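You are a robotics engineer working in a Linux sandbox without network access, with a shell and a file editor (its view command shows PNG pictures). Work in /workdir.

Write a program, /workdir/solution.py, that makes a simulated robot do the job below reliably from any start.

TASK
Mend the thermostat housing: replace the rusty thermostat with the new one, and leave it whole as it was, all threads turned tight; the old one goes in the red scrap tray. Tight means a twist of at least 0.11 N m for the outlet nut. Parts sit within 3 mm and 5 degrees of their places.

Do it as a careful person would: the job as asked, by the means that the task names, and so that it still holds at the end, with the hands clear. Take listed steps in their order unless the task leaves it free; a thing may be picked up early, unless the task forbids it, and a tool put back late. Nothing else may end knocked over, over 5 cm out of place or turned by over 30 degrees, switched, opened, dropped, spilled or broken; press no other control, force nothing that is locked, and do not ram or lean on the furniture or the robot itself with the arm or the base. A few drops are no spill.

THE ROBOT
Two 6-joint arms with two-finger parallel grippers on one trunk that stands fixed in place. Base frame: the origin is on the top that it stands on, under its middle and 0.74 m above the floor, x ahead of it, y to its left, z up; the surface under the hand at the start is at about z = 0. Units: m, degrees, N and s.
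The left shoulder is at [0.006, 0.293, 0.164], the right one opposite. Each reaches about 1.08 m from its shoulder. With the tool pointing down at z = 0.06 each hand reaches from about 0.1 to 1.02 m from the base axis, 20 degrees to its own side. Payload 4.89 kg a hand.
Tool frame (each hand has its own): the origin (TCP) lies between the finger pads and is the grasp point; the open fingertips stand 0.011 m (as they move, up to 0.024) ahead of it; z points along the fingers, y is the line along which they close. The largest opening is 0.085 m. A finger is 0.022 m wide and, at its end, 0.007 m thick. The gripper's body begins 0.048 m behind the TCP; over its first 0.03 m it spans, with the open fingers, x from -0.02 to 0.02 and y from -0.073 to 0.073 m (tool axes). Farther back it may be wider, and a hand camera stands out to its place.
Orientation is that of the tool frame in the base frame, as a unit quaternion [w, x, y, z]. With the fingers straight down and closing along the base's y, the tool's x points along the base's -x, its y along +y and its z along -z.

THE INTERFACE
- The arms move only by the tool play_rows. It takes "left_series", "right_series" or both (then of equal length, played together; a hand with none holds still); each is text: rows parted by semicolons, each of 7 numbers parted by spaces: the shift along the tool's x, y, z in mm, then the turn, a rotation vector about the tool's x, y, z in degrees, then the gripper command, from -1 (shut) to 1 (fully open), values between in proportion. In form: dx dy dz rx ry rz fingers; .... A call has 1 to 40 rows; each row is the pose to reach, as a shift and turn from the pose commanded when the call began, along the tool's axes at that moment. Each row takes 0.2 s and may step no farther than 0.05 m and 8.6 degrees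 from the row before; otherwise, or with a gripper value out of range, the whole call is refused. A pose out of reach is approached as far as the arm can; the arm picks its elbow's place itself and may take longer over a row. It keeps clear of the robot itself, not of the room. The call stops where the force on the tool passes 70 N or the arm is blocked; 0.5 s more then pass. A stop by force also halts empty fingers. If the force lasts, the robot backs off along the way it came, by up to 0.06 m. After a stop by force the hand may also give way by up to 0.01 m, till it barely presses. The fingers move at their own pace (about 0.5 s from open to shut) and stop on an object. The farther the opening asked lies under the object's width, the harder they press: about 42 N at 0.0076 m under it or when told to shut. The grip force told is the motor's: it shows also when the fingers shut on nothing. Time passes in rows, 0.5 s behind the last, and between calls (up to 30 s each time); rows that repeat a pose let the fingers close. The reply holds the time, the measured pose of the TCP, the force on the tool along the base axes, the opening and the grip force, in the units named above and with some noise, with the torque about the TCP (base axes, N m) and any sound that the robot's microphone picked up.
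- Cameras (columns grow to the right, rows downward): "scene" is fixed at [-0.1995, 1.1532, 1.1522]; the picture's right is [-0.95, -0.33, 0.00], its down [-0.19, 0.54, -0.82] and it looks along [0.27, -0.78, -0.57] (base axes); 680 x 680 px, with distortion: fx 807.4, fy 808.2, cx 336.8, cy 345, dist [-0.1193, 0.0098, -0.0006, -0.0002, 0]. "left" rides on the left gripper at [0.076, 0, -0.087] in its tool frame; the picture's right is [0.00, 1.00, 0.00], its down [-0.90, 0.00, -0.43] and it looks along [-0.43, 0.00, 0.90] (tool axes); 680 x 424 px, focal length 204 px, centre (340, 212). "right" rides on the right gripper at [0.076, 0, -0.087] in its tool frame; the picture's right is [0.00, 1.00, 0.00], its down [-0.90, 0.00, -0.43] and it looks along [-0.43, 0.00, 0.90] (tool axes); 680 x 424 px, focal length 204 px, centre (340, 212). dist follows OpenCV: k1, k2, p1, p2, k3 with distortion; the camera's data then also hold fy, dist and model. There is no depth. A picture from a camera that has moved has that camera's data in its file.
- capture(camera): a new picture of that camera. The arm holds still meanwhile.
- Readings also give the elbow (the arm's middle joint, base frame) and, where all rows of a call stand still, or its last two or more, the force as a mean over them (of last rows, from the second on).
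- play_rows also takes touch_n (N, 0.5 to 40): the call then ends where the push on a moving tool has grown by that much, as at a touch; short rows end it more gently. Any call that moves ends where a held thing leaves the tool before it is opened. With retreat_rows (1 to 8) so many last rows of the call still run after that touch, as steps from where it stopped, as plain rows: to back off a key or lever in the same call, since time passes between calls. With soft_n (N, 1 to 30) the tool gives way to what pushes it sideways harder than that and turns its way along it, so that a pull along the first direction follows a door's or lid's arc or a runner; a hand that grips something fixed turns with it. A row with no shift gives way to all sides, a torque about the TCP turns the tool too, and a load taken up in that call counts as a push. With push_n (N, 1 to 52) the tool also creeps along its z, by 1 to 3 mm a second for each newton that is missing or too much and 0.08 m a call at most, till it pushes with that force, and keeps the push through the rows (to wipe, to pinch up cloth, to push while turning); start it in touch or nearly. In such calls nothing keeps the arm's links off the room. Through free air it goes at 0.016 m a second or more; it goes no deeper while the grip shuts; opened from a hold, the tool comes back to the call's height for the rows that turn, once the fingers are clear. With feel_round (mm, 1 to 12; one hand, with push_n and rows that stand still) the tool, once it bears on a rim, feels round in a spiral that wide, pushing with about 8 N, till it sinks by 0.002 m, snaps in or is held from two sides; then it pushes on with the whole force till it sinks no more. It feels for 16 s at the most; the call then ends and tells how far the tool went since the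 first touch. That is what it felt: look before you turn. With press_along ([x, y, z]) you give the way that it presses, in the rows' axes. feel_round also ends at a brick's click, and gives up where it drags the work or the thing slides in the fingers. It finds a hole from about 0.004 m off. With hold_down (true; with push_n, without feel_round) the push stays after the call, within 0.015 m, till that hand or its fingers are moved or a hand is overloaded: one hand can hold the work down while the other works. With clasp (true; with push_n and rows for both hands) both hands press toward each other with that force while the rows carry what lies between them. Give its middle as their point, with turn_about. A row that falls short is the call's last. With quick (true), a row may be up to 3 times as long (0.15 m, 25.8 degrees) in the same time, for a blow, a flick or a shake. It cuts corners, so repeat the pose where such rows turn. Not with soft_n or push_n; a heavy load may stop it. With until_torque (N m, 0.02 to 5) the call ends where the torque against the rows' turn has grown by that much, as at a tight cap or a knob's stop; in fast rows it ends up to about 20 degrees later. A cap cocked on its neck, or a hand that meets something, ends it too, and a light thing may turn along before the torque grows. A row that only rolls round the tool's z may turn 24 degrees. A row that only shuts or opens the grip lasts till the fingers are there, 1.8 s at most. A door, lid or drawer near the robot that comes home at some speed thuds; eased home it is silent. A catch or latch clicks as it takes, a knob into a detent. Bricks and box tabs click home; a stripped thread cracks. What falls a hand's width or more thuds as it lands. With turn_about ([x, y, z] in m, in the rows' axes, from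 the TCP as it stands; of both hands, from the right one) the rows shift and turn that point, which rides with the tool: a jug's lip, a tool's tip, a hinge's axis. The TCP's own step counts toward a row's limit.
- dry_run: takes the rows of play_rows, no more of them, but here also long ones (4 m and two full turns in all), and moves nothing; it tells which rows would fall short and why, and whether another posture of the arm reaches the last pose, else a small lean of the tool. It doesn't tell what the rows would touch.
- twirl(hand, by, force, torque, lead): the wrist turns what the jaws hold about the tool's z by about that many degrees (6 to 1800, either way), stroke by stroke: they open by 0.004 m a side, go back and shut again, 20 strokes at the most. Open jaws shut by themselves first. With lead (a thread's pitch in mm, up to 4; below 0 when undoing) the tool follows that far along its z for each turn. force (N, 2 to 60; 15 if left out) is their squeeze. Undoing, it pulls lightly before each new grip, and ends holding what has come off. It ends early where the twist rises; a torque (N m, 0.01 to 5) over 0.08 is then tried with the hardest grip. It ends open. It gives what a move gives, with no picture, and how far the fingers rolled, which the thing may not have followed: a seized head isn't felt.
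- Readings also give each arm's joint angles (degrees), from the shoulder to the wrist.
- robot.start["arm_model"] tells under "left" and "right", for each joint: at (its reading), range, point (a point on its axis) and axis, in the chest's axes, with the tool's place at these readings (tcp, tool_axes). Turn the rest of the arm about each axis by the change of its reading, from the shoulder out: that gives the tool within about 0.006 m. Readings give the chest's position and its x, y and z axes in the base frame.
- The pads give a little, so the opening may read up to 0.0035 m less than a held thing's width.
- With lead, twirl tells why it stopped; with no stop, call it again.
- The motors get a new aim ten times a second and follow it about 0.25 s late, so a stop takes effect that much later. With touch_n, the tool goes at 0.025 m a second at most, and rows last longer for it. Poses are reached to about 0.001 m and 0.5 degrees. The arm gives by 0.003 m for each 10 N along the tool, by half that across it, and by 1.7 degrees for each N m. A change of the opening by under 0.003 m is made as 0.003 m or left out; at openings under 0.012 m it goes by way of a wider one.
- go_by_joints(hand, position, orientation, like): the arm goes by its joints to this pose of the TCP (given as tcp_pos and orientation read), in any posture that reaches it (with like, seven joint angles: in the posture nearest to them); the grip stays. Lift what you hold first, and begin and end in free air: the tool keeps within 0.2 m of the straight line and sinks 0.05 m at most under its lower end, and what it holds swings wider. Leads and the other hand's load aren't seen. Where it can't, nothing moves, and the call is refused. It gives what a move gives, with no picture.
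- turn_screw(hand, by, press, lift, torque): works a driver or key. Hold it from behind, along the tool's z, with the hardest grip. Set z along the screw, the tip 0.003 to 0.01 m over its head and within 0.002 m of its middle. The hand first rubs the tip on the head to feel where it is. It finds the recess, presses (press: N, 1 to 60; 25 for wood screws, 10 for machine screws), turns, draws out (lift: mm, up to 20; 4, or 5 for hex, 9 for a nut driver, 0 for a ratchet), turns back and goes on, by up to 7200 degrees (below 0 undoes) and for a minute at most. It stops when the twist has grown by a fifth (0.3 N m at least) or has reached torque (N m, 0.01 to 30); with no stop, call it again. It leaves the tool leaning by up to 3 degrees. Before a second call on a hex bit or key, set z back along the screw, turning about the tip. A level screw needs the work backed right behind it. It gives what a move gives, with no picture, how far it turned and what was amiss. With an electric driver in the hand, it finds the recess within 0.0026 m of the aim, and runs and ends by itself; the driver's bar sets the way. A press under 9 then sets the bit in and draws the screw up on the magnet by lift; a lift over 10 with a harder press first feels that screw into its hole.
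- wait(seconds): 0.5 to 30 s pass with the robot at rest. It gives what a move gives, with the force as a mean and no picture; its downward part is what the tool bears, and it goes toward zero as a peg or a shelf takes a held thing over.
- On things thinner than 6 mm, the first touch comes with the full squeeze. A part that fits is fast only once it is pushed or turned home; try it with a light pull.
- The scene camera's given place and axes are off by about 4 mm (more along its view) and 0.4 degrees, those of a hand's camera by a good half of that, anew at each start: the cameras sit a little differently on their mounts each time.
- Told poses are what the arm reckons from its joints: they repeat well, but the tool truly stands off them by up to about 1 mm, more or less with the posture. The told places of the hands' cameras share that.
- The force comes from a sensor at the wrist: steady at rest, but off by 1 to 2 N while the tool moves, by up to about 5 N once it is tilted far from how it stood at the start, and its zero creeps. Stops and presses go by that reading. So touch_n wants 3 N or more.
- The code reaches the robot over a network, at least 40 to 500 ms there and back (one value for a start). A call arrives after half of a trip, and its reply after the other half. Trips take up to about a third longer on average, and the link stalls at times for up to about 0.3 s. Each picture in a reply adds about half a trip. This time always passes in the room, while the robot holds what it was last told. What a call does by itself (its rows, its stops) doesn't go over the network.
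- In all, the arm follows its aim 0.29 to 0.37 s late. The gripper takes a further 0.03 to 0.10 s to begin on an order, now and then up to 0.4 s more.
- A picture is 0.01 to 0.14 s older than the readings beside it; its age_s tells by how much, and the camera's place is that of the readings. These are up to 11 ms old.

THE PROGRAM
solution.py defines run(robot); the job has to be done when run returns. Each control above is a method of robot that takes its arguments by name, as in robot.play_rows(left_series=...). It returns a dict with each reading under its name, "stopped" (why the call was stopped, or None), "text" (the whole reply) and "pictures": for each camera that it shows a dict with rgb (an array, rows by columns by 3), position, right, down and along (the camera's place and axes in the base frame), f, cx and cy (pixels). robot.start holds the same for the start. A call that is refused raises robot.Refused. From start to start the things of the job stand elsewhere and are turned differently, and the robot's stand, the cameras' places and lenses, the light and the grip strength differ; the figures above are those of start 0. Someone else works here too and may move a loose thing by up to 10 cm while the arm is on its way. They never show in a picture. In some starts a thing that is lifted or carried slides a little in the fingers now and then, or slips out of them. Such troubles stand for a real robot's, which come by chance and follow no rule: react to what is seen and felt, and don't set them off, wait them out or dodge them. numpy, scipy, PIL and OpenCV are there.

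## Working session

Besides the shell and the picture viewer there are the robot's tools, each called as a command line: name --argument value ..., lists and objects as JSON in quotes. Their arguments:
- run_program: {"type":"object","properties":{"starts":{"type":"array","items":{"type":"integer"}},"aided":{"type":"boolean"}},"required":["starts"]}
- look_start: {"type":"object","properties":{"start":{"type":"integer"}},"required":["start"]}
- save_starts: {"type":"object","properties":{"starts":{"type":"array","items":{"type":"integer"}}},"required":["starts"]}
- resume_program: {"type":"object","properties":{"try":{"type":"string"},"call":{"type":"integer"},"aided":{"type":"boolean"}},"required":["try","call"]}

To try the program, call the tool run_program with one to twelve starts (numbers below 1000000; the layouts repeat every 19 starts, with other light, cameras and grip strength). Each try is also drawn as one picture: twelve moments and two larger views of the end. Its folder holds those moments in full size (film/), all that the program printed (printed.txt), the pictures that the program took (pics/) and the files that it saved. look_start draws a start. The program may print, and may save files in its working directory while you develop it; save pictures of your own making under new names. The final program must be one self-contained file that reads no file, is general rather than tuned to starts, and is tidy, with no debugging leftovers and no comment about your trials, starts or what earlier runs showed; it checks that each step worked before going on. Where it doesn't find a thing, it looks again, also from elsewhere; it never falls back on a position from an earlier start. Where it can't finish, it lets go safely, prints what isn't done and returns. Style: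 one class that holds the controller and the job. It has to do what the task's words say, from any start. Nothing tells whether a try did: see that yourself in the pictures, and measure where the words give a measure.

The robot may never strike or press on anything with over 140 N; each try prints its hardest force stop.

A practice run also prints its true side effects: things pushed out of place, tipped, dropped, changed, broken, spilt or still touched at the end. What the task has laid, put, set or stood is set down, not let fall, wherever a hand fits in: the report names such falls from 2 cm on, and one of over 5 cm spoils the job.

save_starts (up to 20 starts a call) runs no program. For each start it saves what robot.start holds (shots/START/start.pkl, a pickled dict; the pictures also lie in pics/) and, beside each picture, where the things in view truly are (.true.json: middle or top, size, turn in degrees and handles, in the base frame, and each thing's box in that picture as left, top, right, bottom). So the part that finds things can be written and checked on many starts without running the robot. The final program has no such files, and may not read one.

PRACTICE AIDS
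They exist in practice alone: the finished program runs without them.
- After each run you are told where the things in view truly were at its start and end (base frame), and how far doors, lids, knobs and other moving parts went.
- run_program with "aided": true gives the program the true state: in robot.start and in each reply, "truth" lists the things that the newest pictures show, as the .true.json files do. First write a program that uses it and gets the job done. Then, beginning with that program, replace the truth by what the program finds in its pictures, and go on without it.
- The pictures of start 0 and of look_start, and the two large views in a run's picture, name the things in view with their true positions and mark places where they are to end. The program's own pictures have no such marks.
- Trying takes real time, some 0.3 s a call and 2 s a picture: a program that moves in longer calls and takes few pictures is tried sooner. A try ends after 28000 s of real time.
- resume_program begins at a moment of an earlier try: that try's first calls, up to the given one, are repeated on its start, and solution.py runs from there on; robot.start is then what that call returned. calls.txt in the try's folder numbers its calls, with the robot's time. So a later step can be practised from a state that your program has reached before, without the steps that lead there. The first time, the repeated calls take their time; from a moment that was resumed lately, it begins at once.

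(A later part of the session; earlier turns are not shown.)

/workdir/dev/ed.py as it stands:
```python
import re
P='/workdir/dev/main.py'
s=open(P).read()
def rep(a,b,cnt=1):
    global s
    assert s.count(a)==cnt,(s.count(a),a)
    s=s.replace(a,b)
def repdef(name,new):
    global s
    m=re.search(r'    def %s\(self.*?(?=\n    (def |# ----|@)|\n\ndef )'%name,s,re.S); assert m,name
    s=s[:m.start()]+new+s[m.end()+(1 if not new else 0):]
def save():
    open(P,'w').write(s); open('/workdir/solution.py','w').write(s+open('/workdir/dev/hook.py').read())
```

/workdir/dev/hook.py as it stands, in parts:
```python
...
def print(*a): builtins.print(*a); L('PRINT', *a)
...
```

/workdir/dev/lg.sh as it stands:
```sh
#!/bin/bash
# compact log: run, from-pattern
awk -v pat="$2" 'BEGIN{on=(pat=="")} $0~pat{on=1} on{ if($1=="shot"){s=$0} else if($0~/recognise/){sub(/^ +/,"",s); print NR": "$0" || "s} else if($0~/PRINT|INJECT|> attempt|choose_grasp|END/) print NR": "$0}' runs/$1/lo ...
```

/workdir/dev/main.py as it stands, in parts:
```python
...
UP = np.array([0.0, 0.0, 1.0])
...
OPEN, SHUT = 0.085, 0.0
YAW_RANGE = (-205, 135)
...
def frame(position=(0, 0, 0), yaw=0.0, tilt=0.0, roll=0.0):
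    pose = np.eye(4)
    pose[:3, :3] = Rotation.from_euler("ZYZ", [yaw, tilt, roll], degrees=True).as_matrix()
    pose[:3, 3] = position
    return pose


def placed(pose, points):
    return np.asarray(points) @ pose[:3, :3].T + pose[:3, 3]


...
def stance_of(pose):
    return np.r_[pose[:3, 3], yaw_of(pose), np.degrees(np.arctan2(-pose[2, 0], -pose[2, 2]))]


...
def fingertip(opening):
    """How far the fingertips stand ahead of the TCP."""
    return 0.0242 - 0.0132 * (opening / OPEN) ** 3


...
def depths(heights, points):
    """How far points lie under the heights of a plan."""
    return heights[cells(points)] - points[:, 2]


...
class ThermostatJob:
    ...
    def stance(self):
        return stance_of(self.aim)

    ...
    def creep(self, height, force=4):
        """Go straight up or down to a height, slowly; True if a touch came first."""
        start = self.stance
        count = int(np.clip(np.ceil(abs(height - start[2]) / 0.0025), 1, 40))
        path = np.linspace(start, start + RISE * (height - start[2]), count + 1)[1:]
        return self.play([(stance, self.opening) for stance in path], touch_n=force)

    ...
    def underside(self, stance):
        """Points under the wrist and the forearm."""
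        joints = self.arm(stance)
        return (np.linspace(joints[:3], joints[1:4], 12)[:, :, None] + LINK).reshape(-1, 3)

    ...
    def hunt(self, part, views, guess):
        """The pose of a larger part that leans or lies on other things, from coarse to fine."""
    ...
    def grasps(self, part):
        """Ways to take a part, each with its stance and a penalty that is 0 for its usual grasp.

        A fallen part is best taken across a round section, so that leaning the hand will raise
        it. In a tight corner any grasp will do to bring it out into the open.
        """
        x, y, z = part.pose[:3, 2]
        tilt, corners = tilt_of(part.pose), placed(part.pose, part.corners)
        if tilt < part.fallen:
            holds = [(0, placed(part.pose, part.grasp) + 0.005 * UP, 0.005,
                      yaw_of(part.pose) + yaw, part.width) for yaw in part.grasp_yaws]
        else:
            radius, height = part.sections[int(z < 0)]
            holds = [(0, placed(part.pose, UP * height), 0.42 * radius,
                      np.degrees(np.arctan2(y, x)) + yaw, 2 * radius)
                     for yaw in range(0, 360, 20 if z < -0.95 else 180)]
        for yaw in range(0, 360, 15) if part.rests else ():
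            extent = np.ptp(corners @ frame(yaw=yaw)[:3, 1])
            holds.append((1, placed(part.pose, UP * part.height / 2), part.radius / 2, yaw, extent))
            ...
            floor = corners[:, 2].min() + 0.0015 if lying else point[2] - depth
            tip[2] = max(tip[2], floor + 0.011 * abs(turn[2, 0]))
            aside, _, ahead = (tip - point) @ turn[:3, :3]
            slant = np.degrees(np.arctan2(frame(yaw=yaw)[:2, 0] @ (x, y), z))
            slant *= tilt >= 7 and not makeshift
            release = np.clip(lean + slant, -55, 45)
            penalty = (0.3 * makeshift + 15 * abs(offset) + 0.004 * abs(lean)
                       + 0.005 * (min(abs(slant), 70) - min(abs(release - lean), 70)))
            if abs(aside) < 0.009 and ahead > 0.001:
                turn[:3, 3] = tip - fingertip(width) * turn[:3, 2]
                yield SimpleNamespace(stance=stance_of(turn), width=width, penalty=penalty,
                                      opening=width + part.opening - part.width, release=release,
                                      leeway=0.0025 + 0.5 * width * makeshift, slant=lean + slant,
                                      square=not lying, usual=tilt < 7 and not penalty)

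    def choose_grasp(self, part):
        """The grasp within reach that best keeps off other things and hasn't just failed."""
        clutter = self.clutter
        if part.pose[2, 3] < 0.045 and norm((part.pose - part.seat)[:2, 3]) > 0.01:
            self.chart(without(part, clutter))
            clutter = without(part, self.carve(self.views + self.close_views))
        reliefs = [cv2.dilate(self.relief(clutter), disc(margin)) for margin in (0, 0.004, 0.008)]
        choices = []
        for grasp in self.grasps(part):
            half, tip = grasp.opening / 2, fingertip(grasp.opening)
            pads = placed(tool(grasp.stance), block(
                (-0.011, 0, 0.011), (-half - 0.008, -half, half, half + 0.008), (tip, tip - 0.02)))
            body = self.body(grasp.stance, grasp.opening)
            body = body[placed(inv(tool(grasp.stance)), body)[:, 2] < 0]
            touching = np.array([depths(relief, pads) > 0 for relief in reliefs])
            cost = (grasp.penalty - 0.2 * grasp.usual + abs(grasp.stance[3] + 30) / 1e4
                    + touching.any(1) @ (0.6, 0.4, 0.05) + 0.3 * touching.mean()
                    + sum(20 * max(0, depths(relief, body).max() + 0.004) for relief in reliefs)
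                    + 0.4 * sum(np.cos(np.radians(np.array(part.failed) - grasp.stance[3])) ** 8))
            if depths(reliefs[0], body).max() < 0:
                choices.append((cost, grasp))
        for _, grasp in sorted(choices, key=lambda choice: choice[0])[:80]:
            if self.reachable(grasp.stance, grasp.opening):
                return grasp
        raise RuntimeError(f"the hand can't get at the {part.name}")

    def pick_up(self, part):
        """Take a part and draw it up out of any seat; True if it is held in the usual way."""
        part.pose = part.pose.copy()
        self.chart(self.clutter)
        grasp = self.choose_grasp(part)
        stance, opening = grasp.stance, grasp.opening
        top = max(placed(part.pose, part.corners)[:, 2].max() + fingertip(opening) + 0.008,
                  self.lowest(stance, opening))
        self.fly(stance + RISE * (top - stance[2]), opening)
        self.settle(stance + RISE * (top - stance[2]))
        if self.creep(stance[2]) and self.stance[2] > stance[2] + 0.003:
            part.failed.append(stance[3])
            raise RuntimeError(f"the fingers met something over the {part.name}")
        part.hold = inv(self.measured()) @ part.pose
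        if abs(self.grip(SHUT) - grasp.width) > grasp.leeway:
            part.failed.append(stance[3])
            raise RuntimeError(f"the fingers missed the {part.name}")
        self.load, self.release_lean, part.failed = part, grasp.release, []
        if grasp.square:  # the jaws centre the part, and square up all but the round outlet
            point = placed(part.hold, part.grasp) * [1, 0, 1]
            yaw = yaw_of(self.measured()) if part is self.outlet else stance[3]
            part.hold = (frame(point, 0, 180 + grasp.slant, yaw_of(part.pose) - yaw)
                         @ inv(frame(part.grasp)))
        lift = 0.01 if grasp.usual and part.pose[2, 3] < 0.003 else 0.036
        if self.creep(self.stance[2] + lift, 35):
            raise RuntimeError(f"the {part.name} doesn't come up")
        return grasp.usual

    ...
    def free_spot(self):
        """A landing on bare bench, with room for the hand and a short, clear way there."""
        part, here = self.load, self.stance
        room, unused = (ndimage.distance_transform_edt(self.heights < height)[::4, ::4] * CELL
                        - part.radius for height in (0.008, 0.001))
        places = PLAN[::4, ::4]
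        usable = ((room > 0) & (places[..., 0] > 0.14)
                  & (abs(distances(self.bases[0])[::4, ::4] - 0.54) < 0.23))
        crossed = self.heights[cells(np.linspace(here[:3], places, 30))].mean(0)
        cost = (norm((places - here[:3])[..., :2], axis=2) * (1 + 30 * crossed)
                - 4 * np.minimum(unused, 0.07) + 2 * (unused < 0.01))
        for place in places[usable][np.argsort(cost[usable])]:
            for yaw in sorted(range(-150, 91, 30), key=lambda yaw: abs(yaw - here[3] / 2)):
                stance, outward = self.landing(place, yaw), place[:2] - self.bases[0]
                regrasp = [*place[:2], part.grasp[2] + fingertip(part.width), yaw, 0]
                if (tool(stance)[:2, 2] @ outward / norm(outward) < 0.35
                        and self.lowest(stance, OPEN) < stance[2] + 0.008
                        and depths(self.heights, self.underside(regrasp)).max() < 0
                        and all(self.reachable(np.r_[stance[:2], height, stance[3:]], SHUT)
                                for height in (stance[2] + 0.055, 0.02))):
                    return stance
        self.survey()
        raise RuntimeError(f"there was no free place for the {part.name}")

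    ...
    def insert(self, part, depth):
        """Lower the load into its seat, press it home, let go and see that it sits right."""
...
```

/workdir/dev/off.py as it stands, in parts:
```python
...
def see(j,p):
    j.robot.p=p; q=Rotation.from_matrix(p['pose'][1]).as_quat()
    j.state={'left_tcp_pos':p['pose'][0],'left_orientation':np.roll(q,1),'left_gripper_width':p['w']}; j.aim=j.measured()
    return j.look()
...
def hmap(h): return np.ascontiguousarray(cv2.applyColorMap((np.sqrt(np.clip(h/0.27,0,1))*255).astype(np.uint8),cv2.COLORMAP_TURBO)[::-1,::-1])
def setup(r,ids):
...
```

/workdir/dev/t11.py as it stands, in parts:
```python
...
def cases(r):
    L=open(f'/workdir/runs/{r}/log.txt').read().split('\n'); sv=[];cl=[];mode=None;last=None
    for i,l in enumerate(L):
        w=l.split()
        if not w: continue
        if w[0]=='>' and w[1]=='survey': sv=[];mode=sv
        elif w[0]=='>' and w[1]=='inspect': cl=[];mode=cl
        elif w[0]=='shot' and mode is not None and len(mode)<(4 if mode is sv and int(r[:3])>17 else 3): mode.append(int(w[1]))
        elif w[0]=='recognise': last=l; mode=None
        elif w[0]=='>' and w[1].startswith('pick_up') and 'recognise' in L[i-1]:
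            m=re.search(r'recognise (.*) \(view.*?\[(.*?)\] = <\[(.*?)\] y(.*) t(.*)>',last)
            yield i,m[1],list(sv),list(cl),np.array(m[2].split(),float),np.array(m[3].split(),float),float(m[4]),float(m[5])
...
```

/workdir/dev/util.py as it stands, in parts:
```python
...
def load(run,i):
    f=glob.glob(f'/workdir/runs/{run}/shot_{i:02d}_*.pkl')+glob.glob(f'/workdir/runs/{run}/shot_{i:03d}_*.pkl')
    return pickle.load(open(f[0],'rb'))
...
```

```bash
cd /workdir && grep -h "free_spot" runs/02[2-7]_*/log.txt | grep -o "\[.*\]" | tr -d '[]' | python3 -c "
import sys,numpy as np
a=np.array([l.split() for l in sys.stdin],float)
print(len(a)); print(np.percentile(a[:,0],[0,1,5,50,95,99,100]).round(3)); print(np.percentile(a[:,1],[0,1,5,50,95,99,100]).round(3))
"; dev/lg.sh 027_start45 "INJECT" | head -70
```

```text
205
[0.105 0.155 0.156 0.364 0.55  0.583 0.636]
[-0.321 -0.296 -0.264  0.04   0.535  0.678  0.7  ]
204: INJECT drop outlet at 0.05416310877877845
206: PRINT Trouble: the outlet slipped out of the fingers
238: recognise outlet [ 0.28 -0.087 0. ] = None || shot 30 rusty th [0.33, -0.03, 0.063] -90.0 0
272: recognise outlet [ 0.172 -0.072 0. ] = None || shot 37 water outlet [0.152, -0.079, 0.043] -62.0 106
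280: choose_grasp outlet = [28. 15.] pen0.06 w0.033 rel-55
327: recognise outlet [0.4641 0.3963 0. ] = <[ 0.4636 0.3982 -0.0026] y-29.9 t0.2> || shot 44 water outlet [0.478, 0.39, 0.038] -120.0 0
330: choose_grasp outlet = [-30. 0.] pen0.00 w0.034 rel0
339: PRINT Trouble: the outlet slipped out of the fingers
371: recognise outlet [0.5846 0.3482 0. ] = None || shot 51 water outlet [0.539, 0.367, 0.038] -109.0 0
379: choose_grasp outlet = [-19. 0.] pen0.00 w0.034 rel0
402: > attempt remove_gasket t 820.0
431: recognise gasket [ 0.5236 0.3723 -0. ] = None || shot 59 new th [0.382, 0.218, 0.026] -111.0 0
468: recognise gasket [ 0.22 -0.008 0. ] = None || shot 66 outlet gasket [0.236, -0.005, 0.041] -92.0 33
476: choose_grasp gasket = [-92. 0.] pen0.00 w0.003 rel0
480: PRINT Trouble: the fingers met something over the gasket
520: choose_grasp gasket = [-93. 0.] pen0.00 w0.003 rel0
524: PRINT Trouble: the fingers met something over the gasket
564: choose_grasp gasket = [-93. 0.] pen0.00 w0.003 rel0
568: PRINT Trouble: the fingers met something over the gasket
608: choose_grasp gasket = [-93. 0.] pen0.00 w0.003 rel0
612: PRINT Trouble: the fingers met something over the gasket
652: choose_grasp gasket = [-92. 0.] pen0.00 w0.003 rel1
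656: PRINT Trouble: the fingers met something over the gasket
661: PRINT Not done: take off the gasket; put the rusty th in the scrap tray; fit the new th; lay the left nut ready; lay the far nut ready; lay the right nut ready; put the gasket and the o
664: END new th [0.0521 0.2479 0.026 ] -111.0 0
665: END outlet gasket [-0.0789 0.0239 0.046 ] -91.0 38
666: END water outlet [-0.1579 -0.2021 0.038 ] -90.0 0
667: END outlet nut [ 0.0501 -0.1861 0.006 ] -31.0 0
668: END outlet nut [-0.1419 0.0859 0.006 ] -60.0 0
669: END outlet nut [-0.1419 -0.0901 0.006 ] -120.0 0
670: END rusty th [ 0.0001 -0.0001 0.063 ] -90.0 0
671: END {'name': 'red scrap tray', 'top': [0.31, -0.337, 0.004], 'size': [0.13, 0.09], 'yaw': -73.0}
672: END leaflet [0.2011 0.0259 0.133 ] -89.0 0
673: END th stand [-0.0499 0.2499 0.017 ] -90.0 0
674: END red scrap tray [-0.0199 -0.3071 0.014 ] -73.0 0
```

```bash
cd /workdir && dev/lg.sh 027_start56 "INJECT" | head -60; dev/lg.sh 027_start50 "INJECT" | head -40
```

```text
207: INJECT drop outlet at 0.1129136520689144
209: PRINT Trouble: the outlet slipped out of the fingers
241: recognise outlet [0.3487 0.002 0. ] = <[ 0.3471 0.004 -0.007 ] y58.3 t1.3> || shot 30 outlet gasket [0.357, 0.009, 0.025] -34.0 25
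277: recognise outlet [ 0.356 -0.032 0. ] = None || shot 37 outlet gasket [0.357, 0.009, 0.025] -34.0 25
286: choose_grasp outlet = [-32. 15.] pen0.26 w0.033 rel45
291: PRINT Trouble: the fingers met something over the outlet
330: choose_grasp outlet = [-32. -30.] pen0.12 w0.033 rel45
372: recognise outlet [ 0.356 -0.2799 0. ] = <[ 0.3803 -0.2791 -0.0033] y55.0 t0.1> || shot 51 water outlet [0.39, -0.266, 0.038] -35.0 0
375: choose_grasp outlet = [10. 0.] pen0.00 w0.034 rel0
398: > attempt remove_gasket t 862.6
428: recognise gasket [ 0.3803 -0.2791 -0. ] = None || shot 59 outlet nut [0.308, -0.186, 0.006] -135.0 0
466: recognise gasket [ 0.324 -0.008 0. ] = None || shot 66 outlet gasket [0.357, 0.009, 0.025] -34.0 25
473: > attempt scrap_old t 970.3
504: recognise scrap tray [ 0.152 -0.124 0. ] = <[ 0.1537 -0.1257 -0.0002] y100.1 t0.2> || shot 73 red scrap tray [0.154, -0.126, 0.014] -80.0 0
527: recognise rusty th [0.2799 0.1203 0.037 ] = <[0.2797 0.1186 0.0375] y90.3 t2.6> || shot 76 rusty th [0.28, 0.12, 0.063] -90.0 0
530: choose_grasp rusty th = [-90. 0.] pen0.00 w0.012 rel0
565: recognise rusty th [ 0.1537 -0.1257 0. ] = <[ 0.154 -0.1255 0.0035] y90.0 t0.7> || shot 80 rusty th [0.154, -0.126, 0.03] -90.0 0
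581: recognise scrap tray [ 0.1537 -0.1257 -0. ] = <[ 0.1536 -0.1254 -0. ] y100.1 t0.1> || shot 83 rusty th [0.154, -0.126, 0.03] -90.0 0
583: > attempt fit_new t 1118.3
618: recognise new th [0.14 0.148 0. ] = <[0.145 0.1451 0.0002] y81.0 t0.6> || shot 90 new th [0.145, 0.145, 0.026] -100.0 0
621: choose_grasp new th = [-99. 0.] pen0.00 w0.012 rel0
655: recognise new th [0.2799 0.1203 0.037 ] = <[0.2801 0.1199 0.0362] y90.8 t0.1> || shot 93 new th [0.28, 0.12, 0.063] -90.0 0
657: > attempt gather_nut left nut t 1202.4
672: > attempt gather_nut far nut t 1224.3
686: > attempt gather_nut right nut t 1241.1
700: > attempt fit_outlet t 1258.1
733: recognise gasket [0.3505 0.0042 0. ] = None || shot 112 outlet gasket [0.357, 0.009, 0.025] -34.0 25
741: choose_grasp gasket = [-34. 0.] pen0.00 w0.003 rel21
785: recognise gasket [ 0.476 -0.216 0. ] = <[ 0.4776 -0.2149 -0.0004] y60.2 t0.0> || shot 119 outlet gasket [0.481, -0.21, 0.009] -30.0 0
788: choose_grasp gasket = [-30. 0.] pen0.00 w0.003 rel0
823: recognise gasket [0.2799 0.1203 0.068 ] = <[0.2801 0.1198 0.0675] y-0.3 t0.6> || shot 122 outlet gasket [0.285, 0.12, 0.077] -90.0 0
857: recognise outlet [0.572 0.424 0. ] = None || shot 128 leaflet [0.481, 0.23, 0.133] -84.0 0
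879: recognise outlet [0.536 0.02 0. ] = None || shot 130 leaflet [0.481, 0.23, 0.133] -84.0 0
921: recognise outlet [0.2799 0.1203 0.068 ] = None || shot 133 outlet gasket [0.285, 0.12, 0.077] -90.0 0
979: recognise outlet [0.2799 0.1203 0.068 ] = None || shot 140 outlet gasket [0.285, 0.12, 0.077] -90.0 0
1022: recognise outlet [0.472 0.62 0. ] = None || shot 146 water outlet [0.344, 0.691, 0.038] -45.0 0
1043: recognise outlet [0.3 0.404 0. ] = None || shot 149 th stand [0.23, 0.37, 0.017] -90.0 0
1084: recognise outlet [0.2799 0.1203 0.068 ] = None || shot 152 outlet gasket [0.285, 0.12, 0.077] -90.0 0
1090: PRINT Trouble: the outlet isn't to be seen
1143: recognise outlet [0.572 0.424 0. ] = None || shot 163 leaflet [0.481, 0.23, 0.133] -84.0 0
1166: recognise outlet [0.536 0.02 0. ] = None || shot 165 leaflet [0.481, 0.23, 0.133] -84.0 0
1207: recognise outlet [0.2799 0.1203 0.068 ] = None || shot 168 outlet gasket [0.285, 0.12, 0.077] -90.0 0
1266: recognise outlet [0.2799 0.1203 0.068 ] = <[0.2799 0.12 0.0587] y-0.4 t0.5> || shot 175 outlet gasket [0.285, 0.12, 0.077] -90.0 0
1310: recognise outlet [0.468 0.62 0. ] = None || shot 181 water outlet [0.344, 0.691, 0.038] -45.0 0
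1331: recognise outlet [0.304 0.404 0. ] = None || shot 184 th stand [0.23, 0.37, 0.017] -90.0 0
1372: recognise outlet [0.2799 0.1203 0.068 ] = None || shot 187 outlet gasket [0.285, 0.12, 0.077] -90.0 0
1378: PRINT Trouble: the outlet isn't to be seen
1426: recognise outlet [0.572 0.42 0. ] = None || shot 197 leaflet [0.481, 0.23, 0.133] -84.0 0
1448: recognise outlet [0.536 0.02 0. ] = None || shot 199 leaflet [0.481, 0.23, 0.133] -84.0 0
1490: recognise outlet [0.2799 0.1203 0.068 ] = None || shot 202 outlet gasket [0.285, 0.12, 0.077] -90.0 0
1548: recognise outlet [0.2799 0.1203 0.068 ] = <[0.28 0.1199 0.0585] y-0.4 t0.5> || shot 209 outlet gasket [0.285, 0.12, 0.077] -90.0 0
1593: recognise outlet [0.476 0.62 0. ] = None || shot 215 water outlet [0.344, 0.691, 0.038] -45.0 0
1614: recognise outlet [0.304 0.404 0. ] = None || shot 218 th stand [0.23, 0.37, 0.017] -90.0 0
1659: recognise outlet [0.2799 0.1203 0.068 ] = None || shot 221 outlet gasket [0.285, 0.12, 0.077] -90.0 0
1665: PRINT Trouble: the outlet isn't to be seen
1713: recognise outlet [0.572 0.424 0. ] = None || shot 231 leaflet [0.481, 0.23, 0.133] -84.0 0
1735: recognise outlet [0.536 0.02 0. ] = None || shot 233 leaflet [0.481, 0.23, 0.133] -84.0 0
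1777: recognise outlet [0.2799 0.1203 0.068 ] = None || shot 236 outlet gasket [0.285, 0.12, 0.077] -90.0 0
1835: recognise outlet [0.2799 0.1203 0.068 ] = <[0.28 0.1201 0.0586] y-0.3 t0.1> || shot 243 outlet gasket [0.285, 0.12, 0.077] -90.0 0
1879: recognise outlet [0.48 0.624 0. ] = None || shot 249 water outlet [0.344, 0.691, 0.038] -45.0 0
205: INJECT drop outlet at 0.1454085318492796
207: PRINT Trouble: the outlet slipped out of the fingers
239: recognise outlet [0.3014 0.0739 0. ] = None || shot 30 new th [0.308, 0.038, 0.026] 11.0 0
247: PRINT Trouble: the hand can't get at the outlet
279: recognise outlet [0.2671 0.1263 0. ] = None || shot 37 water outlet [0.262, 0.163, 0.022] 59.0 112
287: choose_grasp outlet = [-61. 0.] pen0.07 w0.033 rel-55
291: PRINT Trouble: the fingers met something over the outlet
328: choose_grasp outlet = [-61. 0.] pen0.07 w0.033 rel-55
332: PRINT Trouble: the fingers met something over the outlet
369: choose_grasp outlet = [-61. 0.] pen0.07 w0.033 rel-55
373: PRINT Trouble: the fingers met something over the outlet
378: PRINT Not done: take off the outlet; take off the gasket; put the rusty th in the scrap tray; fit the new th; lay the left nut ready; lay the far nut ready; lay the right nut ready; put
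381: END new th [0.0779 0.1183 0.026 ] 11.0 0
382: END outlet gasket [0.0339 0.1503 0.034 ] -39.0 42
383: END water outlet [0.0319 0.2433 0.022 ] 59.0 112
384: END outlet nut [ 0.1019 -0.0877 0.006 ] -89.0 0
385: END outlet nut [0.0859 0.2643 0.006 ] -60.0 0
386: END outlet nut [-0.0741 0.1043 0.006 ] 179.0 0
387: END rusty th [-0.0001 0.0003 0.063 ] -90.0 0
388: END {'name': 'red scrap tray', 'top': [0.249, -0.293, 0.004], 'size': [0.13, 0.09], 'yaw': -57.0}
389: END leaflet [ 0.2499 -0.0167 0.133 ] -89.0 0
390: END red scrap tray [ 0.0189 -0.2127 0.014 ] -57.0 0
391: END th stand [-0.0511 0.2523 0.017 ] -90.0 0
```

```bash
cd /workdir && sed -n '378,398p;823,860p' runs/027_start56/log.txt | cut -c1-200; cd dev; cat > a.py <<'E'
from off import *
ims=[]
for r,ids in (('027_start56',[45,46,47,48]),('027_start56',[106,107,108,109])):
    j=setup(r,ids); ims.append(cv2.resize(hmap(j.heights),None,fx=2,fy=2,interpolation=0))
cv2.imwrite('/workdir/v/m.png',np.hstack(ims))
E
python3 a.py
```

```text
     . 821.9 16 [ 0.3806 -0.2791  0.1037] [9.9 0.1] F [-0.5, -0.3, -0.9] Mz 0.0 w 0.0603 0.0  hardest press of base, trunk or arm so far: 34 N
    . 826.2 17 [ 0.3806 -0.2788  0.0628] [9.9 0.1] F [-0.2, -0.5, -0.7] Mz 0.0 w 0.0603 0.1 touch_n  hardest press of base, trunk or arm so far: 34 N
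    . 828.5 2 [ 0.3807 -0.2788  0.0635] [9.9 0.1] F [0.2, -0.7, -0.4] Mz 0.0 w 0.0337 32.9  hardest press of base, trunk or arm so far: 34 N
    . 830.2 4 [ 0.3805 -0.2786  0.073 ] [9.9 0.1] F [0.1, -0.4, -3.6] Mz -0.04 w 0.0337 32.3 touch_n  hardest press of base, trunk or arm so far: 34 N
  free_spot = [0.3324 0.68   0.0631 0.     0.    ]
  > fly [0.3324 0.68   0.1181 0.     0.    ] 0.0000 t 830.2
   . 834.0 10 [ 0.3806 -0.2789  0.2074] [9.9 0.1] F [-0.9, -0.3, -3.2] Mz -0.03 w 0.0337 32.8  hardest press of base, trunk or arm so far: 34 N
   . 839.3 22 [0.364  0.0406 0.2076] [6.7 0.2] F [-0.4, -0.7, -3.0] Mz -0.01 w 0.0337 32.6  hardest press of base, trunk or arm so far: 34 N
   . 844.6 22 [0.3475 0.3602 0.2083] [3.6 0.1] F [-0.1, -0.8, -2.6] Mz -0.02 w 0.0337 32.4  hardest press of base, trunk or arm so far: 34 N
   . 850.0 22 [0.3313 0.6802 0.2092] [0.2 0.1] F [0.3, -1.0, -2.7] Mz -0.02 w 0.0337 32.2  hardest press of base, trunk or arm so far: 34 N
   . 852.3 7 [0.3324 0.6793 0.1176] [-0.3  0.1] F [0.7, 0.0, -2.1] Mz 0.0 w 0.0337 32.5  hardest press of base, trunk or arm so far: 34 N
  shot 52 water outlet [0.343, 0.69, 0.092] -45.0 0
  confirms gasket (view) <[0.3321 0.6788 0.0515] y44.7 t0.5> = False
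  gasket_clings = False
  > set_down [0.3324 0.68   0.0631 0.     0.    ] t 852.3
   > fly [0.3324 0.68   0.1181 0.     0.    ] 0.0000 t 852.3
    . 854.4 2 [0.3324 0.6793 0.1181] [-0.3 -0.3] F [0.8, -0.6, -2.3] Mz 0.0 w 0.0337 32.4  hardest press of base, trunk or arm so far: 34 N
   . 859.6 40 [0.3327 0.6795 0.0641] [-0.3 -0.3] F [-0.4, -0.5, -2.9] Mz 0.0 w 0.0337 31.8 touch_n STOP hardest press of base, trunk or arm so far: 34 N
   . 861.1 2 [0.3328 0.6795 0.0642] [-0.3 -0.3] F [-0.6, -0.7, -0.8] Mz -0.01 w 0.0481 0.0  hardest press of base, trunk or arm so far: 34 N
   . 862.6 3 [0.3324 0.679  0.1115] [-0.3 -0.3] F [-0.2, -0.2, -1.3] Mz -0.02 w 0.0481 0.0  hardest press of base, trunk or arm so far: 34 N
 > attempt remove_gasket t 862.6
    recognise gasket (view,view,view) [0.2799 0.1203 0.068 ] = <[0.2801 0.1198 0.0675] y-0.3 t0.6>
    confirms gasket (view,view,view) <[0.2801 0.1198 0.0675] y-0.3 t0.6> = True
  > fetch outlet t 1440.1
   > locate outlet t 1440.1
    > inspect outlet [ 0.332  0.68  -0.   ] t 1440.1
    > survey t 1440.1
     > fly [  0.45   0.32   0.35   0.   -25.5 ] 0.0850 t 1440.1
      . 1447.3 4 [0.28   0.1199 0.2531] [50.1  0.2] F [0.1, 0.3, -1.5] Mz -0.02 w 0.0851 0.1  hardest press of base, trunk or arm so far: 34 N
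      . 1450.7 12 [0.4498 0.3201 0.3494] [  0.1 -25.4] F [0.3, 0.6, -1.7] Mz 0.02 w 0.0851 0.2  hardest press of base, trunk or arm so far: 34 N
     shot 123 leaflet [0.481, 0.23, 0.133] -84.0 0
     > fly [  0.69   0.12   0.38 -90.     0.  ] 0.0850 t 1450.7
      . 1456.1 19 [0.6902 0.1205 0.3804] [-90.1   0.2] F [-0.5, 0.8, -1.5] Mz -0.02 w 0.0851 0.0  hardest press of base, trunk or arm so far: 34 N
     shot 124 leaflet [0.826, 0.2, 0.133] 90.0 0
     > fly [  0.59   0.06   0.36   0.   -25.5 ] 0.0850 t 1456.1
      . 1461.5 19 [0.5899 0.0599 0.3597] [ -0.1 -25.5] F [0.1, 0.5, -1.8] Mz 0.04 w 0.0851 0.1  hardest press of base, trunk or arm so far: 34 N
     shot 125 leaflet [0.481, 0.23, 0.133] -84.0 0
     > fly [  0.43  -0.18   0.35   0.   -25.5 ] 0.0850 t 1461.5
      . 1465.4 11 [ 0.43   -0.1805  0.3511] [ -0.1 -25.5] F [0.6, 0.7, -1.4] Mz 0.04 w 0.0851 0.0  hardest press of base, trunk or arm so far: 34 N
     shot 126 outlet nut [0.308, -0.186, 0.006] -135.0 0
    suggest outlet (view,view,view) = [[0.328 0.696 0.   ] [0.572 0.424 0.   ] [0.572 0.232 0.   ] [0.536 0.02  0.   ]]
    > inspect outlet [0.328 0.696 0.   ] t 1465.4
    > inspect outlet [0.572 0.424 0.   ] t 1465.4
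     > fly [  0.5939   0.4501   0.1522  50.     -25.    ] 0.0850 t 1465.4
      . 1472.5 23 [0.5917 0.4509 0.2971] [ 50.2 -25.2] F [0.8, 0.7, -1.0] Mz -0.01 w 0.0851 0.0  hardest press of base, trunk or arm so far: 34 N
      . 1474.6 6 [0.5938 0.4502 0.1528] [ 50.2 -25.2] F [0.1, 0.6, -0.3] Mz 0.02 w 0.0851 0.0  hardest press of base, trunk or arm so far: 34 N
     shot 127 leaflet [0.481, 0.23, 0.133] -84.0 0
     > fly [  0.5961   0.3999   0.1689 -45.     -25.    ] 0.0850 t 1474.6
      . 1477.3 4 [0.5938 0.4501 0.2329] [ 50.2 -25.2] F [0.2, 0.4, -0.9] Mz -0.03 w 0.0851 0.0  hardest press of base, trunk or arm so far: 34 N
      . 1482.0 19 [0.5954 0.3999 0.233 ] [-45.1 -25.1] F [-0.4, -0.1, -2.0] Mz -0.02 w 0.0851 0.1  hardest press of base, trunk or arm so far: 34 N
      . 1483.7 4 [0.5959 0.4    0.1682] [-45.1 -25. ] F [0.0, 0.3, -1.3] Mz 0.02 w 0.0851 0.0  hardest press of base, trunk or arm so far: 34 N
     shot 128 leaflet [0.481, 0.23, 0.133] -84.0 0
    refine outlet (view,view) <[0.6014 0.387  0.    ] y4.0 t0.0> True = (0.1552,<[0.6011 0.3869 0.0004] y5.5 t0.4>)
    refine outlet (view,view) <[0.6014 0.3848 0.    ] y8.0 t0.0> True = (0.1548,<[0.6013 0.3851 0.0002] y5.4 t0.3>)
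    refine outlet (view,view) <[0.6079 0.3912 0.    ] y-116.0 t0.0> True = (0.1434,<[0.6076 0.3914 0.0003] y-118.1 t0.4>)
    recognise outlet (view,view) [0.572 0.424 0.   ] = None
    refine outlet (view,view) <[0.4924 0.3809 0.0948] y-64.1 t133.6> = (0.4339,<[0.4922 0.3808 0.0942] y-63.8 t133.3>)
    refine outlet (view,view) <[0.5167 0.3979 0.0899] y100.1 t132.7> = (0.3795,<[0.5165 0.3981 0.0893] y100.6 t132.7>)
    refine outlet (view,view) <[0.5119 0.3979 0.0826] y98.2 t136.7> = (0.4132,<[0.5122 0.3983 0.0826] y99.7 t137.6>)
```

View /workdir/v/m.png

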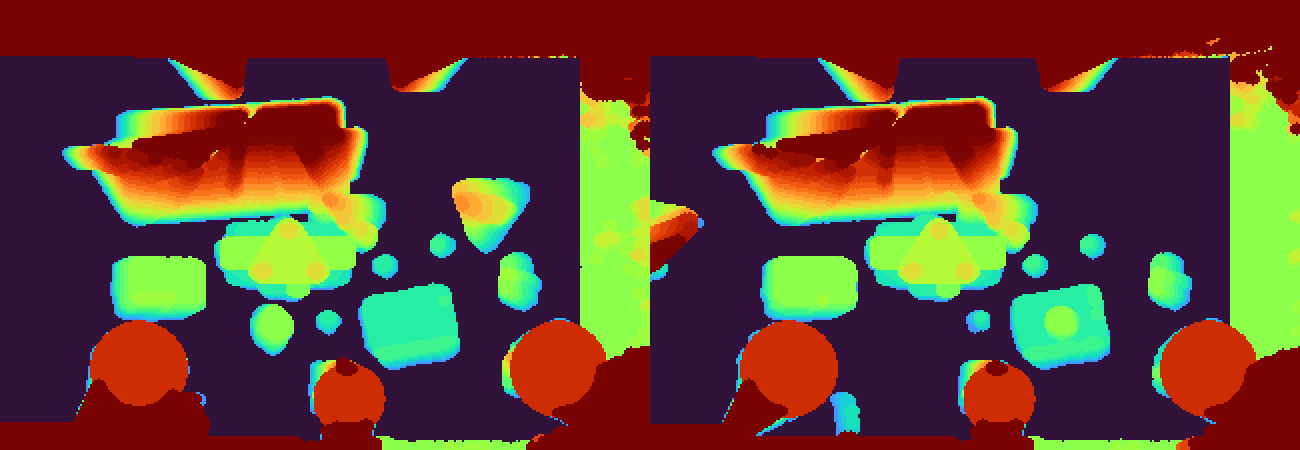

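```bash
cd /workdir/dev && cp main.py main_v5.py && cat > e.py <<'E'
import sys; sys.path.insert(0,'/workdir/dev')
from ed import *
rep("""        usable = ((room > 0) & (places[..., 0] > 0.14)
""","""        usable = ((room > 0) & (places[..., 0] > 0.14) & (places[..., 1] < 0.56)
""")
rep("""            holds = [(0, placed(part.pose, part.grasp) + 0.005 * UP, 0.005,
""","""            holds = [(0, placed(part.pose, part.grasp) + (0.009 * x, 0.009 * y, 0.005), 0.005,
""")
rep("""            if abs(aside) < 0.009 and ahead > 0.001:
                turn[:3, 3] = tip - fingertip(width) * turn[:3, 2]
                yield SimpleNamespace(stance=stance_of(turn), width=width, penalty=penalty,
                                      opening=width + part.opening - part.width, release=release,
                                      leeway=0.0025 + 0.5 * width * makeshift, slant=lean + slant,
                                      square=not lying, usual=tilt < 7 and not penalty)
""","""            slack = min(part.opening - part.width, 0.014 if lying else OPEN)
            leeway = 0.0025 + (0.5 * width * makeshift if lying else 0.012 * np.hypot(x, y))
            if abs(aside) < 0.009 and ahead > 0.001:
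                turn[:3, 3] = tip - fingertip(width) * turn[:3, 2]
                yield SimpleNamespace(stance=stance_of(turn), width=width, opening=width + slack,
                                      leeway=leeway, release=release, slant=lean + slant,
                                      square=not lying, usual=tilt < 7 and not penalty,
                                      penalty=penalty)
""")
rep("""                    + sum(20 * max(0, depths(relief, body).max() + 0.004) for relief in reliefs)
""","""                    + sum(20 * max(0, depths(relief, body).max() + 0.004) for relief in reliefs)
                    + 60 * max(0, depths(self.heights, self.underside(grasp.stance)).max())
""")
rep("""        if self.creep(stance[2]) and self.stance[2] > stance[2] + 0.003:
            part.failed""","""        if self.creep(stance[2]) and self.stance[2] > stance[2] + (0.003 if grasp.usual else 0.006):
            part.failed""")
save()
E
python3 e.py; awk 'length>100' main.py; nproc; sed -i "s/w\[1\].startswith('pick_up') and 'recognise' in L\[i-1\]/w[1].startswith('pick_up') and ('recognise' in L[i-1] or 'recognise' in L[i-2]) and '= <' in last/" t11.py; (ls ../runs | grep -E '^02[234]' | xargs -P 4 -n 5 timeout 560 python3 t11.py) 2>&1 | tail -40
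```

```text
2
024_start53 7
024_start54 6
024_start55 8
024_start56 6
023_start48 6
024_start49 372 new thermostat [-0.177  0.227  0.   ] t 0.7 [  1. -15.] pen 0.06 w 0.012 rel -15  1.8s
024_start49 915 right nut [-0.093 -0.104  0.008] t 93.5 [123.  15.] pen 0.06 w 0.017 rel -55  1.5s
024_start49 8
024_start50 6
024_start51 6
024_start52 1
023_start43 6
023_start44 8
023_start45 6
023_start46 545 far nut [0.126 0.14  0.008] t 92.9 [ 0. 15.] pen 0.46 w 0.020 rel 15  1.1s
023_start46 607 far nut [0.089 0.223 0.009] t 100.1 [-90.  15.] pen 0.06 w 0.017 rel -55  1.8s
023_start46 9
023_start47 6
022_start38 6
022_start41 736 left nut [-0.131  0.065  0.008] t 96.6 [123.  15.] pen 0.06 w 0.017 rel -55  0.8s
022_start41 9
023_start39 6
023_start40 7
023_start42 378 new thermostat [0.042 0.211 0.   ] t 0.3 [ 27. -15.] pen 0.06 w 0.012 rel -15  0.8s
023_start42 7
```

```bash
cd /workdir && sed -n 374p runs/024_start49/log.txt; sed -n 380p runs/023_start42/log.txt; sed -n '292,335p' runs/027_start56/log.txt | grep -E "shot|hunt|choose|> " | cut -c1-170; sed -n '440,480p' runs/027_start45/log.txt | grep -E "shot|hunt|choose|> survey|STOP" | cut -c1-170
```

```text
    choose_grasp new thermostat = [1. 0.] pen0.00 w0.012 rel0
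    choose_grasp new thermostat = [ 27. -15.] pen0.06 w0.012 rel-15
  > free_hand t 667.9
  > survey t 675.5
   > fly [  0.43  -0.18   0.35   0.   -25.5 ] 0.0850 t 675.5
   shot 38 water outlet [0.44, -0.087, 0.022] -152.0 112
   > fly [  0.59   0.06   0.36   0.   -25.5 ] 0.0850 t 680.5
   shot 39 leaflet [0.478, 0.229, 0.133] -86.0 0
   > fly [  0.69   0.12   0.38 -90.     0.  ] 0.0850 t 684.3
   shot 40 leaflet [0.826, 0.2, 0.133] 90.0 0
   > fly [  0.45   0.32   0.35   0.   -25.5 ] 0.0850 t 689.7
   shot 41 leaflet [0.478, 0.229, 0.133] -86.0 0
  > fetch outlet t 695.0
   > locate outlet t 695.0
    > inspect outlet [ 0.403  -0.0795  0.    ] t 695.0
     > fly [ 0.403  -0.0795  0.2188 50.      0.    ] 0.0850 t 695.0
     shot 42 water outlet [0.44, -0.087, 0.022] -152.0 112
     > fly [  0.403   -0.0795   0.2344 -45.       0.    ] 0.0850 t 701.6
     shot 43 water outlet [0.44, -0.087, 0.022] -152.0 112
     > fly [   0.403    -0.0795    0.2188 -140.        0.    ] 0.0850 t 707.4
     shot 44 water outlet [0.44, -0.087, 0.022] -152.0 112
    refine outlet (view,view,view) <[ 0.4037 -0.0789  0.0438] y-59.6 t111.8> = (0.7486,<[ 0.403  -0.0792  0.0445] y-61.7 t111.8>)
    refine outlet (view,view,view) <[ 0.4037 -0.0789  0.0438] y-63.0 t112.1> = (0.7484,<[ 0.403  -0.0792  0.0444] y-61.7 t111.8>)
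    refine outlet (view,view,view) <[ 0.4037 -0.0789  0.0438] y-63.8 t112.5> = (0.7484,<[ 0.403  -0.0792  0.0445] y-61.7 t111.8>)
    refine outlet (view,view,view) <[ 0.4037 -0.0789  0.0438] y-63.7 t111.9> = (0.7489,<[ 0.403  -0.0792  0.0445] y-61.6 t111.8>)
    hunt outlet (view,view,view) [ 0.403  -0.0795  0.    ] = <[ 0.403  -0.0792  0.0445] y-61.6 t111.8>
    confirms outlet (view,view,view) <[ 0.403  -0.0792  0.0445] y-61.6 t111.8> = True
   > pick_up outlet t 713.1
    choose_grasp outlet = [-32. -30.] pen0.12 w0.033 rel45
    > fly [  0.457   -0.1133   0.1367 -32.2226 -30.    ] 0.0599 t 713.1
    shot 60 new thermostat [0.382, 0.218, 0.026] -111.0 0
    shot 61 leaflet [0.876, 0.05, 0.133] 90.0 0
    shot 62 leaflet [0.531, -0.004, 0.133] -89.0 0
    shot 63 outlet nut [0.38, -0.216, 0.006] -31.0 0
    shot 64 outlet gasket [0.236, -0.005, 0.041] -92.0 33
    shot 65 outlet gasket [0.236, -0.005, 0.041] -92.0 33
    shot 66 outlet gasket [0.236, -0.005, 0.041] -92.0 33
   hunt gasket (view,view,view) [ 0.22  -0.008  0.   ] = <[ 0.2356 -0.0047  0.0316] y-2.3 t32.7>
   choose_grasp gasket = [-92.   0.] pen0.00 w0.003 rel0
   . 952.7 30 [ 0.1846 -0.0025  0.0346] [-92.6   0.2] F [0.7, -0.5, 1.6] Mz 0.0 w 0.016 0.0 touch_n STOP
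```

```bash
cd /workdir/dev && cat > a.py <<'E'
from off import *
for r,sv,cl,name,guess in (('027_start56',[38,39,40,41],[42,43,44],'outlet',[0.403,-0.0795,0]),('027_start45',[60,61,62,63],[64,65,66],'gasket',[0.22,-0.008,0]),('027_start50',[31,32,33,34],[35,36,37],'outlet',[0.2671,0.1263,0])):
    j=setup(r,sv); part=getattr(j,name)
    j.old.seat=j.new.seat=j.housing@frame(UP*0.037,-90); j.gasket.seat=j.outlet.seat.copy()
    j.close_views=[see(j,load(r,k)) for k in cl]
    part.pose=j.hunt(part,j.close_views,np.array(guess))
    j.reachable=lambda *a: YAW_RANGE[0]<a[0][3]<YAW_RANGE[1]
    g=j.choose_grasp(part); print(r,g,depths(j.heights,j.underside(g.stance)).max())
    part.failed=[g.stance[3]]
    g=j.choose_grasp(part); print(r,g,depths(j.heights,j.underside(g.stance)).max())
E
python3 a.py
```

```text
027_start56 namespace(stance=array([  0.4406,  -0.1029,   0.038 , -32.2174,  15.    ]), width=0.0334, opening=0.0474, leeway=0.0025, release=np.float64(45.0), slant=np.float64(126.83626596428994), square=False, usual=np.False_, penalty=np.float64(0.365)) 0.0011375031666650548
027_start56 namespace(stance=array([  0.4406,  -0.1029,   0.038 , -32.2174,  15.    ]), width=0.0334, opening=0.0474, leeway=0.0025, release=np.float64(45.0), slant=np.float64(126.83626596428994), square=False, usual=np.False_, penalty=np.float64(0.365)) 0.0011375031666650548
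027_start45 namespace(stance=array([  0.1796,  -0.0024,   0.0301, -92.285 ,   0.    ]), width=0.003, opening=0.016, leeway=np.float64(0.008981233966950239), release=np.float64(0.04792244748369626), slant=np.float64(0.04792244748369626), square=True, usual=np.False_, penalty=np.float64(0.0)) -0.15694382827339864
027_start45 namespace(stance=array([  0.1796,  -0.0024,   0.0301, -92.285 ,   0.    ]), width=0.003, opening=0.016, leeway=np.float64(0.008981233966950239), release=np.float64(0.04792244748369626), slant=np.float64(0.04792244748369626), square=True, usual=np.False_, penalty=np.float64(0.0)) -0.15694382827339864
027_start50 namespace(stance=array([  0.2402,   0.1748,   0.0386, -60.7948,   0.    ]), width=0.0334, opening=0.0474, leeway=0.0025, release=np.float64(-55.0), slant=np.float64(-111.92903161216103), square=False, usual=np.False_, penalty=np.float64(0.075)) -0.0957446134216105
027_start50 namespace(stance=array([  0.2402,   0.1748,   0.0386, -60.7948,   0.    ]), width=0.0334, opening=0.0474, leeway=0.0025, release=np.float64(-55.0), slant=np.float64(-111.92903161216103), square=False, usual=np.False_, penalty=np.float64(0.075)) -0.0957446134216105
```

```bash
cd /workdir && cp dev/main.py solution.py && python3 -c "import ast;ast.parse(open('solution.py').read())" && tail -3 solution.py
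```

```text
def run(robot):
    ThermostatJob(robot).run()
```

run_program --starts '[57,58]' --aided false

```text
start 57: the program ran to its end; ended at 1611 s after 814 calls; force stops 0; side effects: none; picture: runs/028_start57/film.png
truly, at the start (base frame, m): new thermostat middle [0.447, -0.027, 0.026], turned -93.0 degrees; outlet gasket middle [0.335, -0.03, 0.077], turned -90.0 degrees; water outlet middle [0.346, -0.03, 0.109], turned -90.0 degrees; outlet nut middle [0.386, -0.03, 0.086], turned -90.0 degrees; outlet nut middle [0.306, 0.023, 0.086], turned -90.0 degrees; outlet nut middle [0.306, -0.083, 0.086], turned -90.0 degrees; leaflet middle [0.613, -0.059, 0.133], turned -90.0 degrees; thermostat stand middle [0.28, 0.22, 0.017], turned -90.0 degrees
truly, at the end (base frame, m): outlet nut middle [0.306, -0.083, 0.086], turned -8.0 degrees; rusty thermostat middle [0.147, -0.08, 0.03], turned -90.0 degrees; red scrap tray top [0.147, -0.08, 0.004], turned 108.0 degrees; red scrap tray middle [0.147, -0.08, 0.014], turned 108.0 degrees; leaflet middle [0.613, -0.059, 0.133], turned -90.0 degrees
Trouble: the far nut slipped out of the fingers
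The job is done.

start 58: the program ran to its end; ended at 1593 s after 763 calls; force stops 0; side effects: none; picture: runs/028_start58/film.png
truly, at the start (base frame, m): new thermostat middle [0.208, 0.24, 0.026], turned -78.0 degrees; outlet gasket middle [0.335, 0.12, 0.077], turned -90.0 degrees; water outlet middle [0.346, 0.12, 0.109], turned -90.0 degrees; outlet nut middle [0.386, 0.12, 0.086], turned -90.0 degrees; outlet nut middle [0.306, 0.173, 0.086], turned -90.0 degrees; outlet nut middle [0.306, 0.067, 0.086], turned -90.0 degrees; red scrap tray top [0.351, -0.182, 0.004], turned -125.0 degrees; leaflet middle [0.613, 0.229, 0.133], turned -93.0 degrees; red scrap tray middle [0.351, -0.182, 0.014], turned -125.0 degrees
truly, at the end (base frame, m): outlet gasket middle [0.336, 0.119, 0.077], turned -90.0 degrees; water outlet middle [0.346, 0.119, 0.109], turned -90.0 degrees; outlet nut middle [0.386, 0.12, 0.086], turned -74.0 degrees; outlet nut middle [0.306, 0.173, 0.086], turned -77.0 degrees; outlet nut middle [0.306, 0.067, 0.086], turned -9.0 degrees; rusty thermostat middle [0.351, -0.182, 0.03], turned -90.0 degrees; red scrap tray top [0.351, -0.182, 0.004], turned -125.0 degrees; red scrap tray middle [0.351, -0.182, 0.014], turned -125.0 degrees; leaflet middle [0.613, 0.229, 0.133], turned -93.0 degrees; thermostat stand middle [0.28, 0.37, 0.017], turned -90.0 degrees
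Trouble: the hand is caught at the far nut
The job is done.
```

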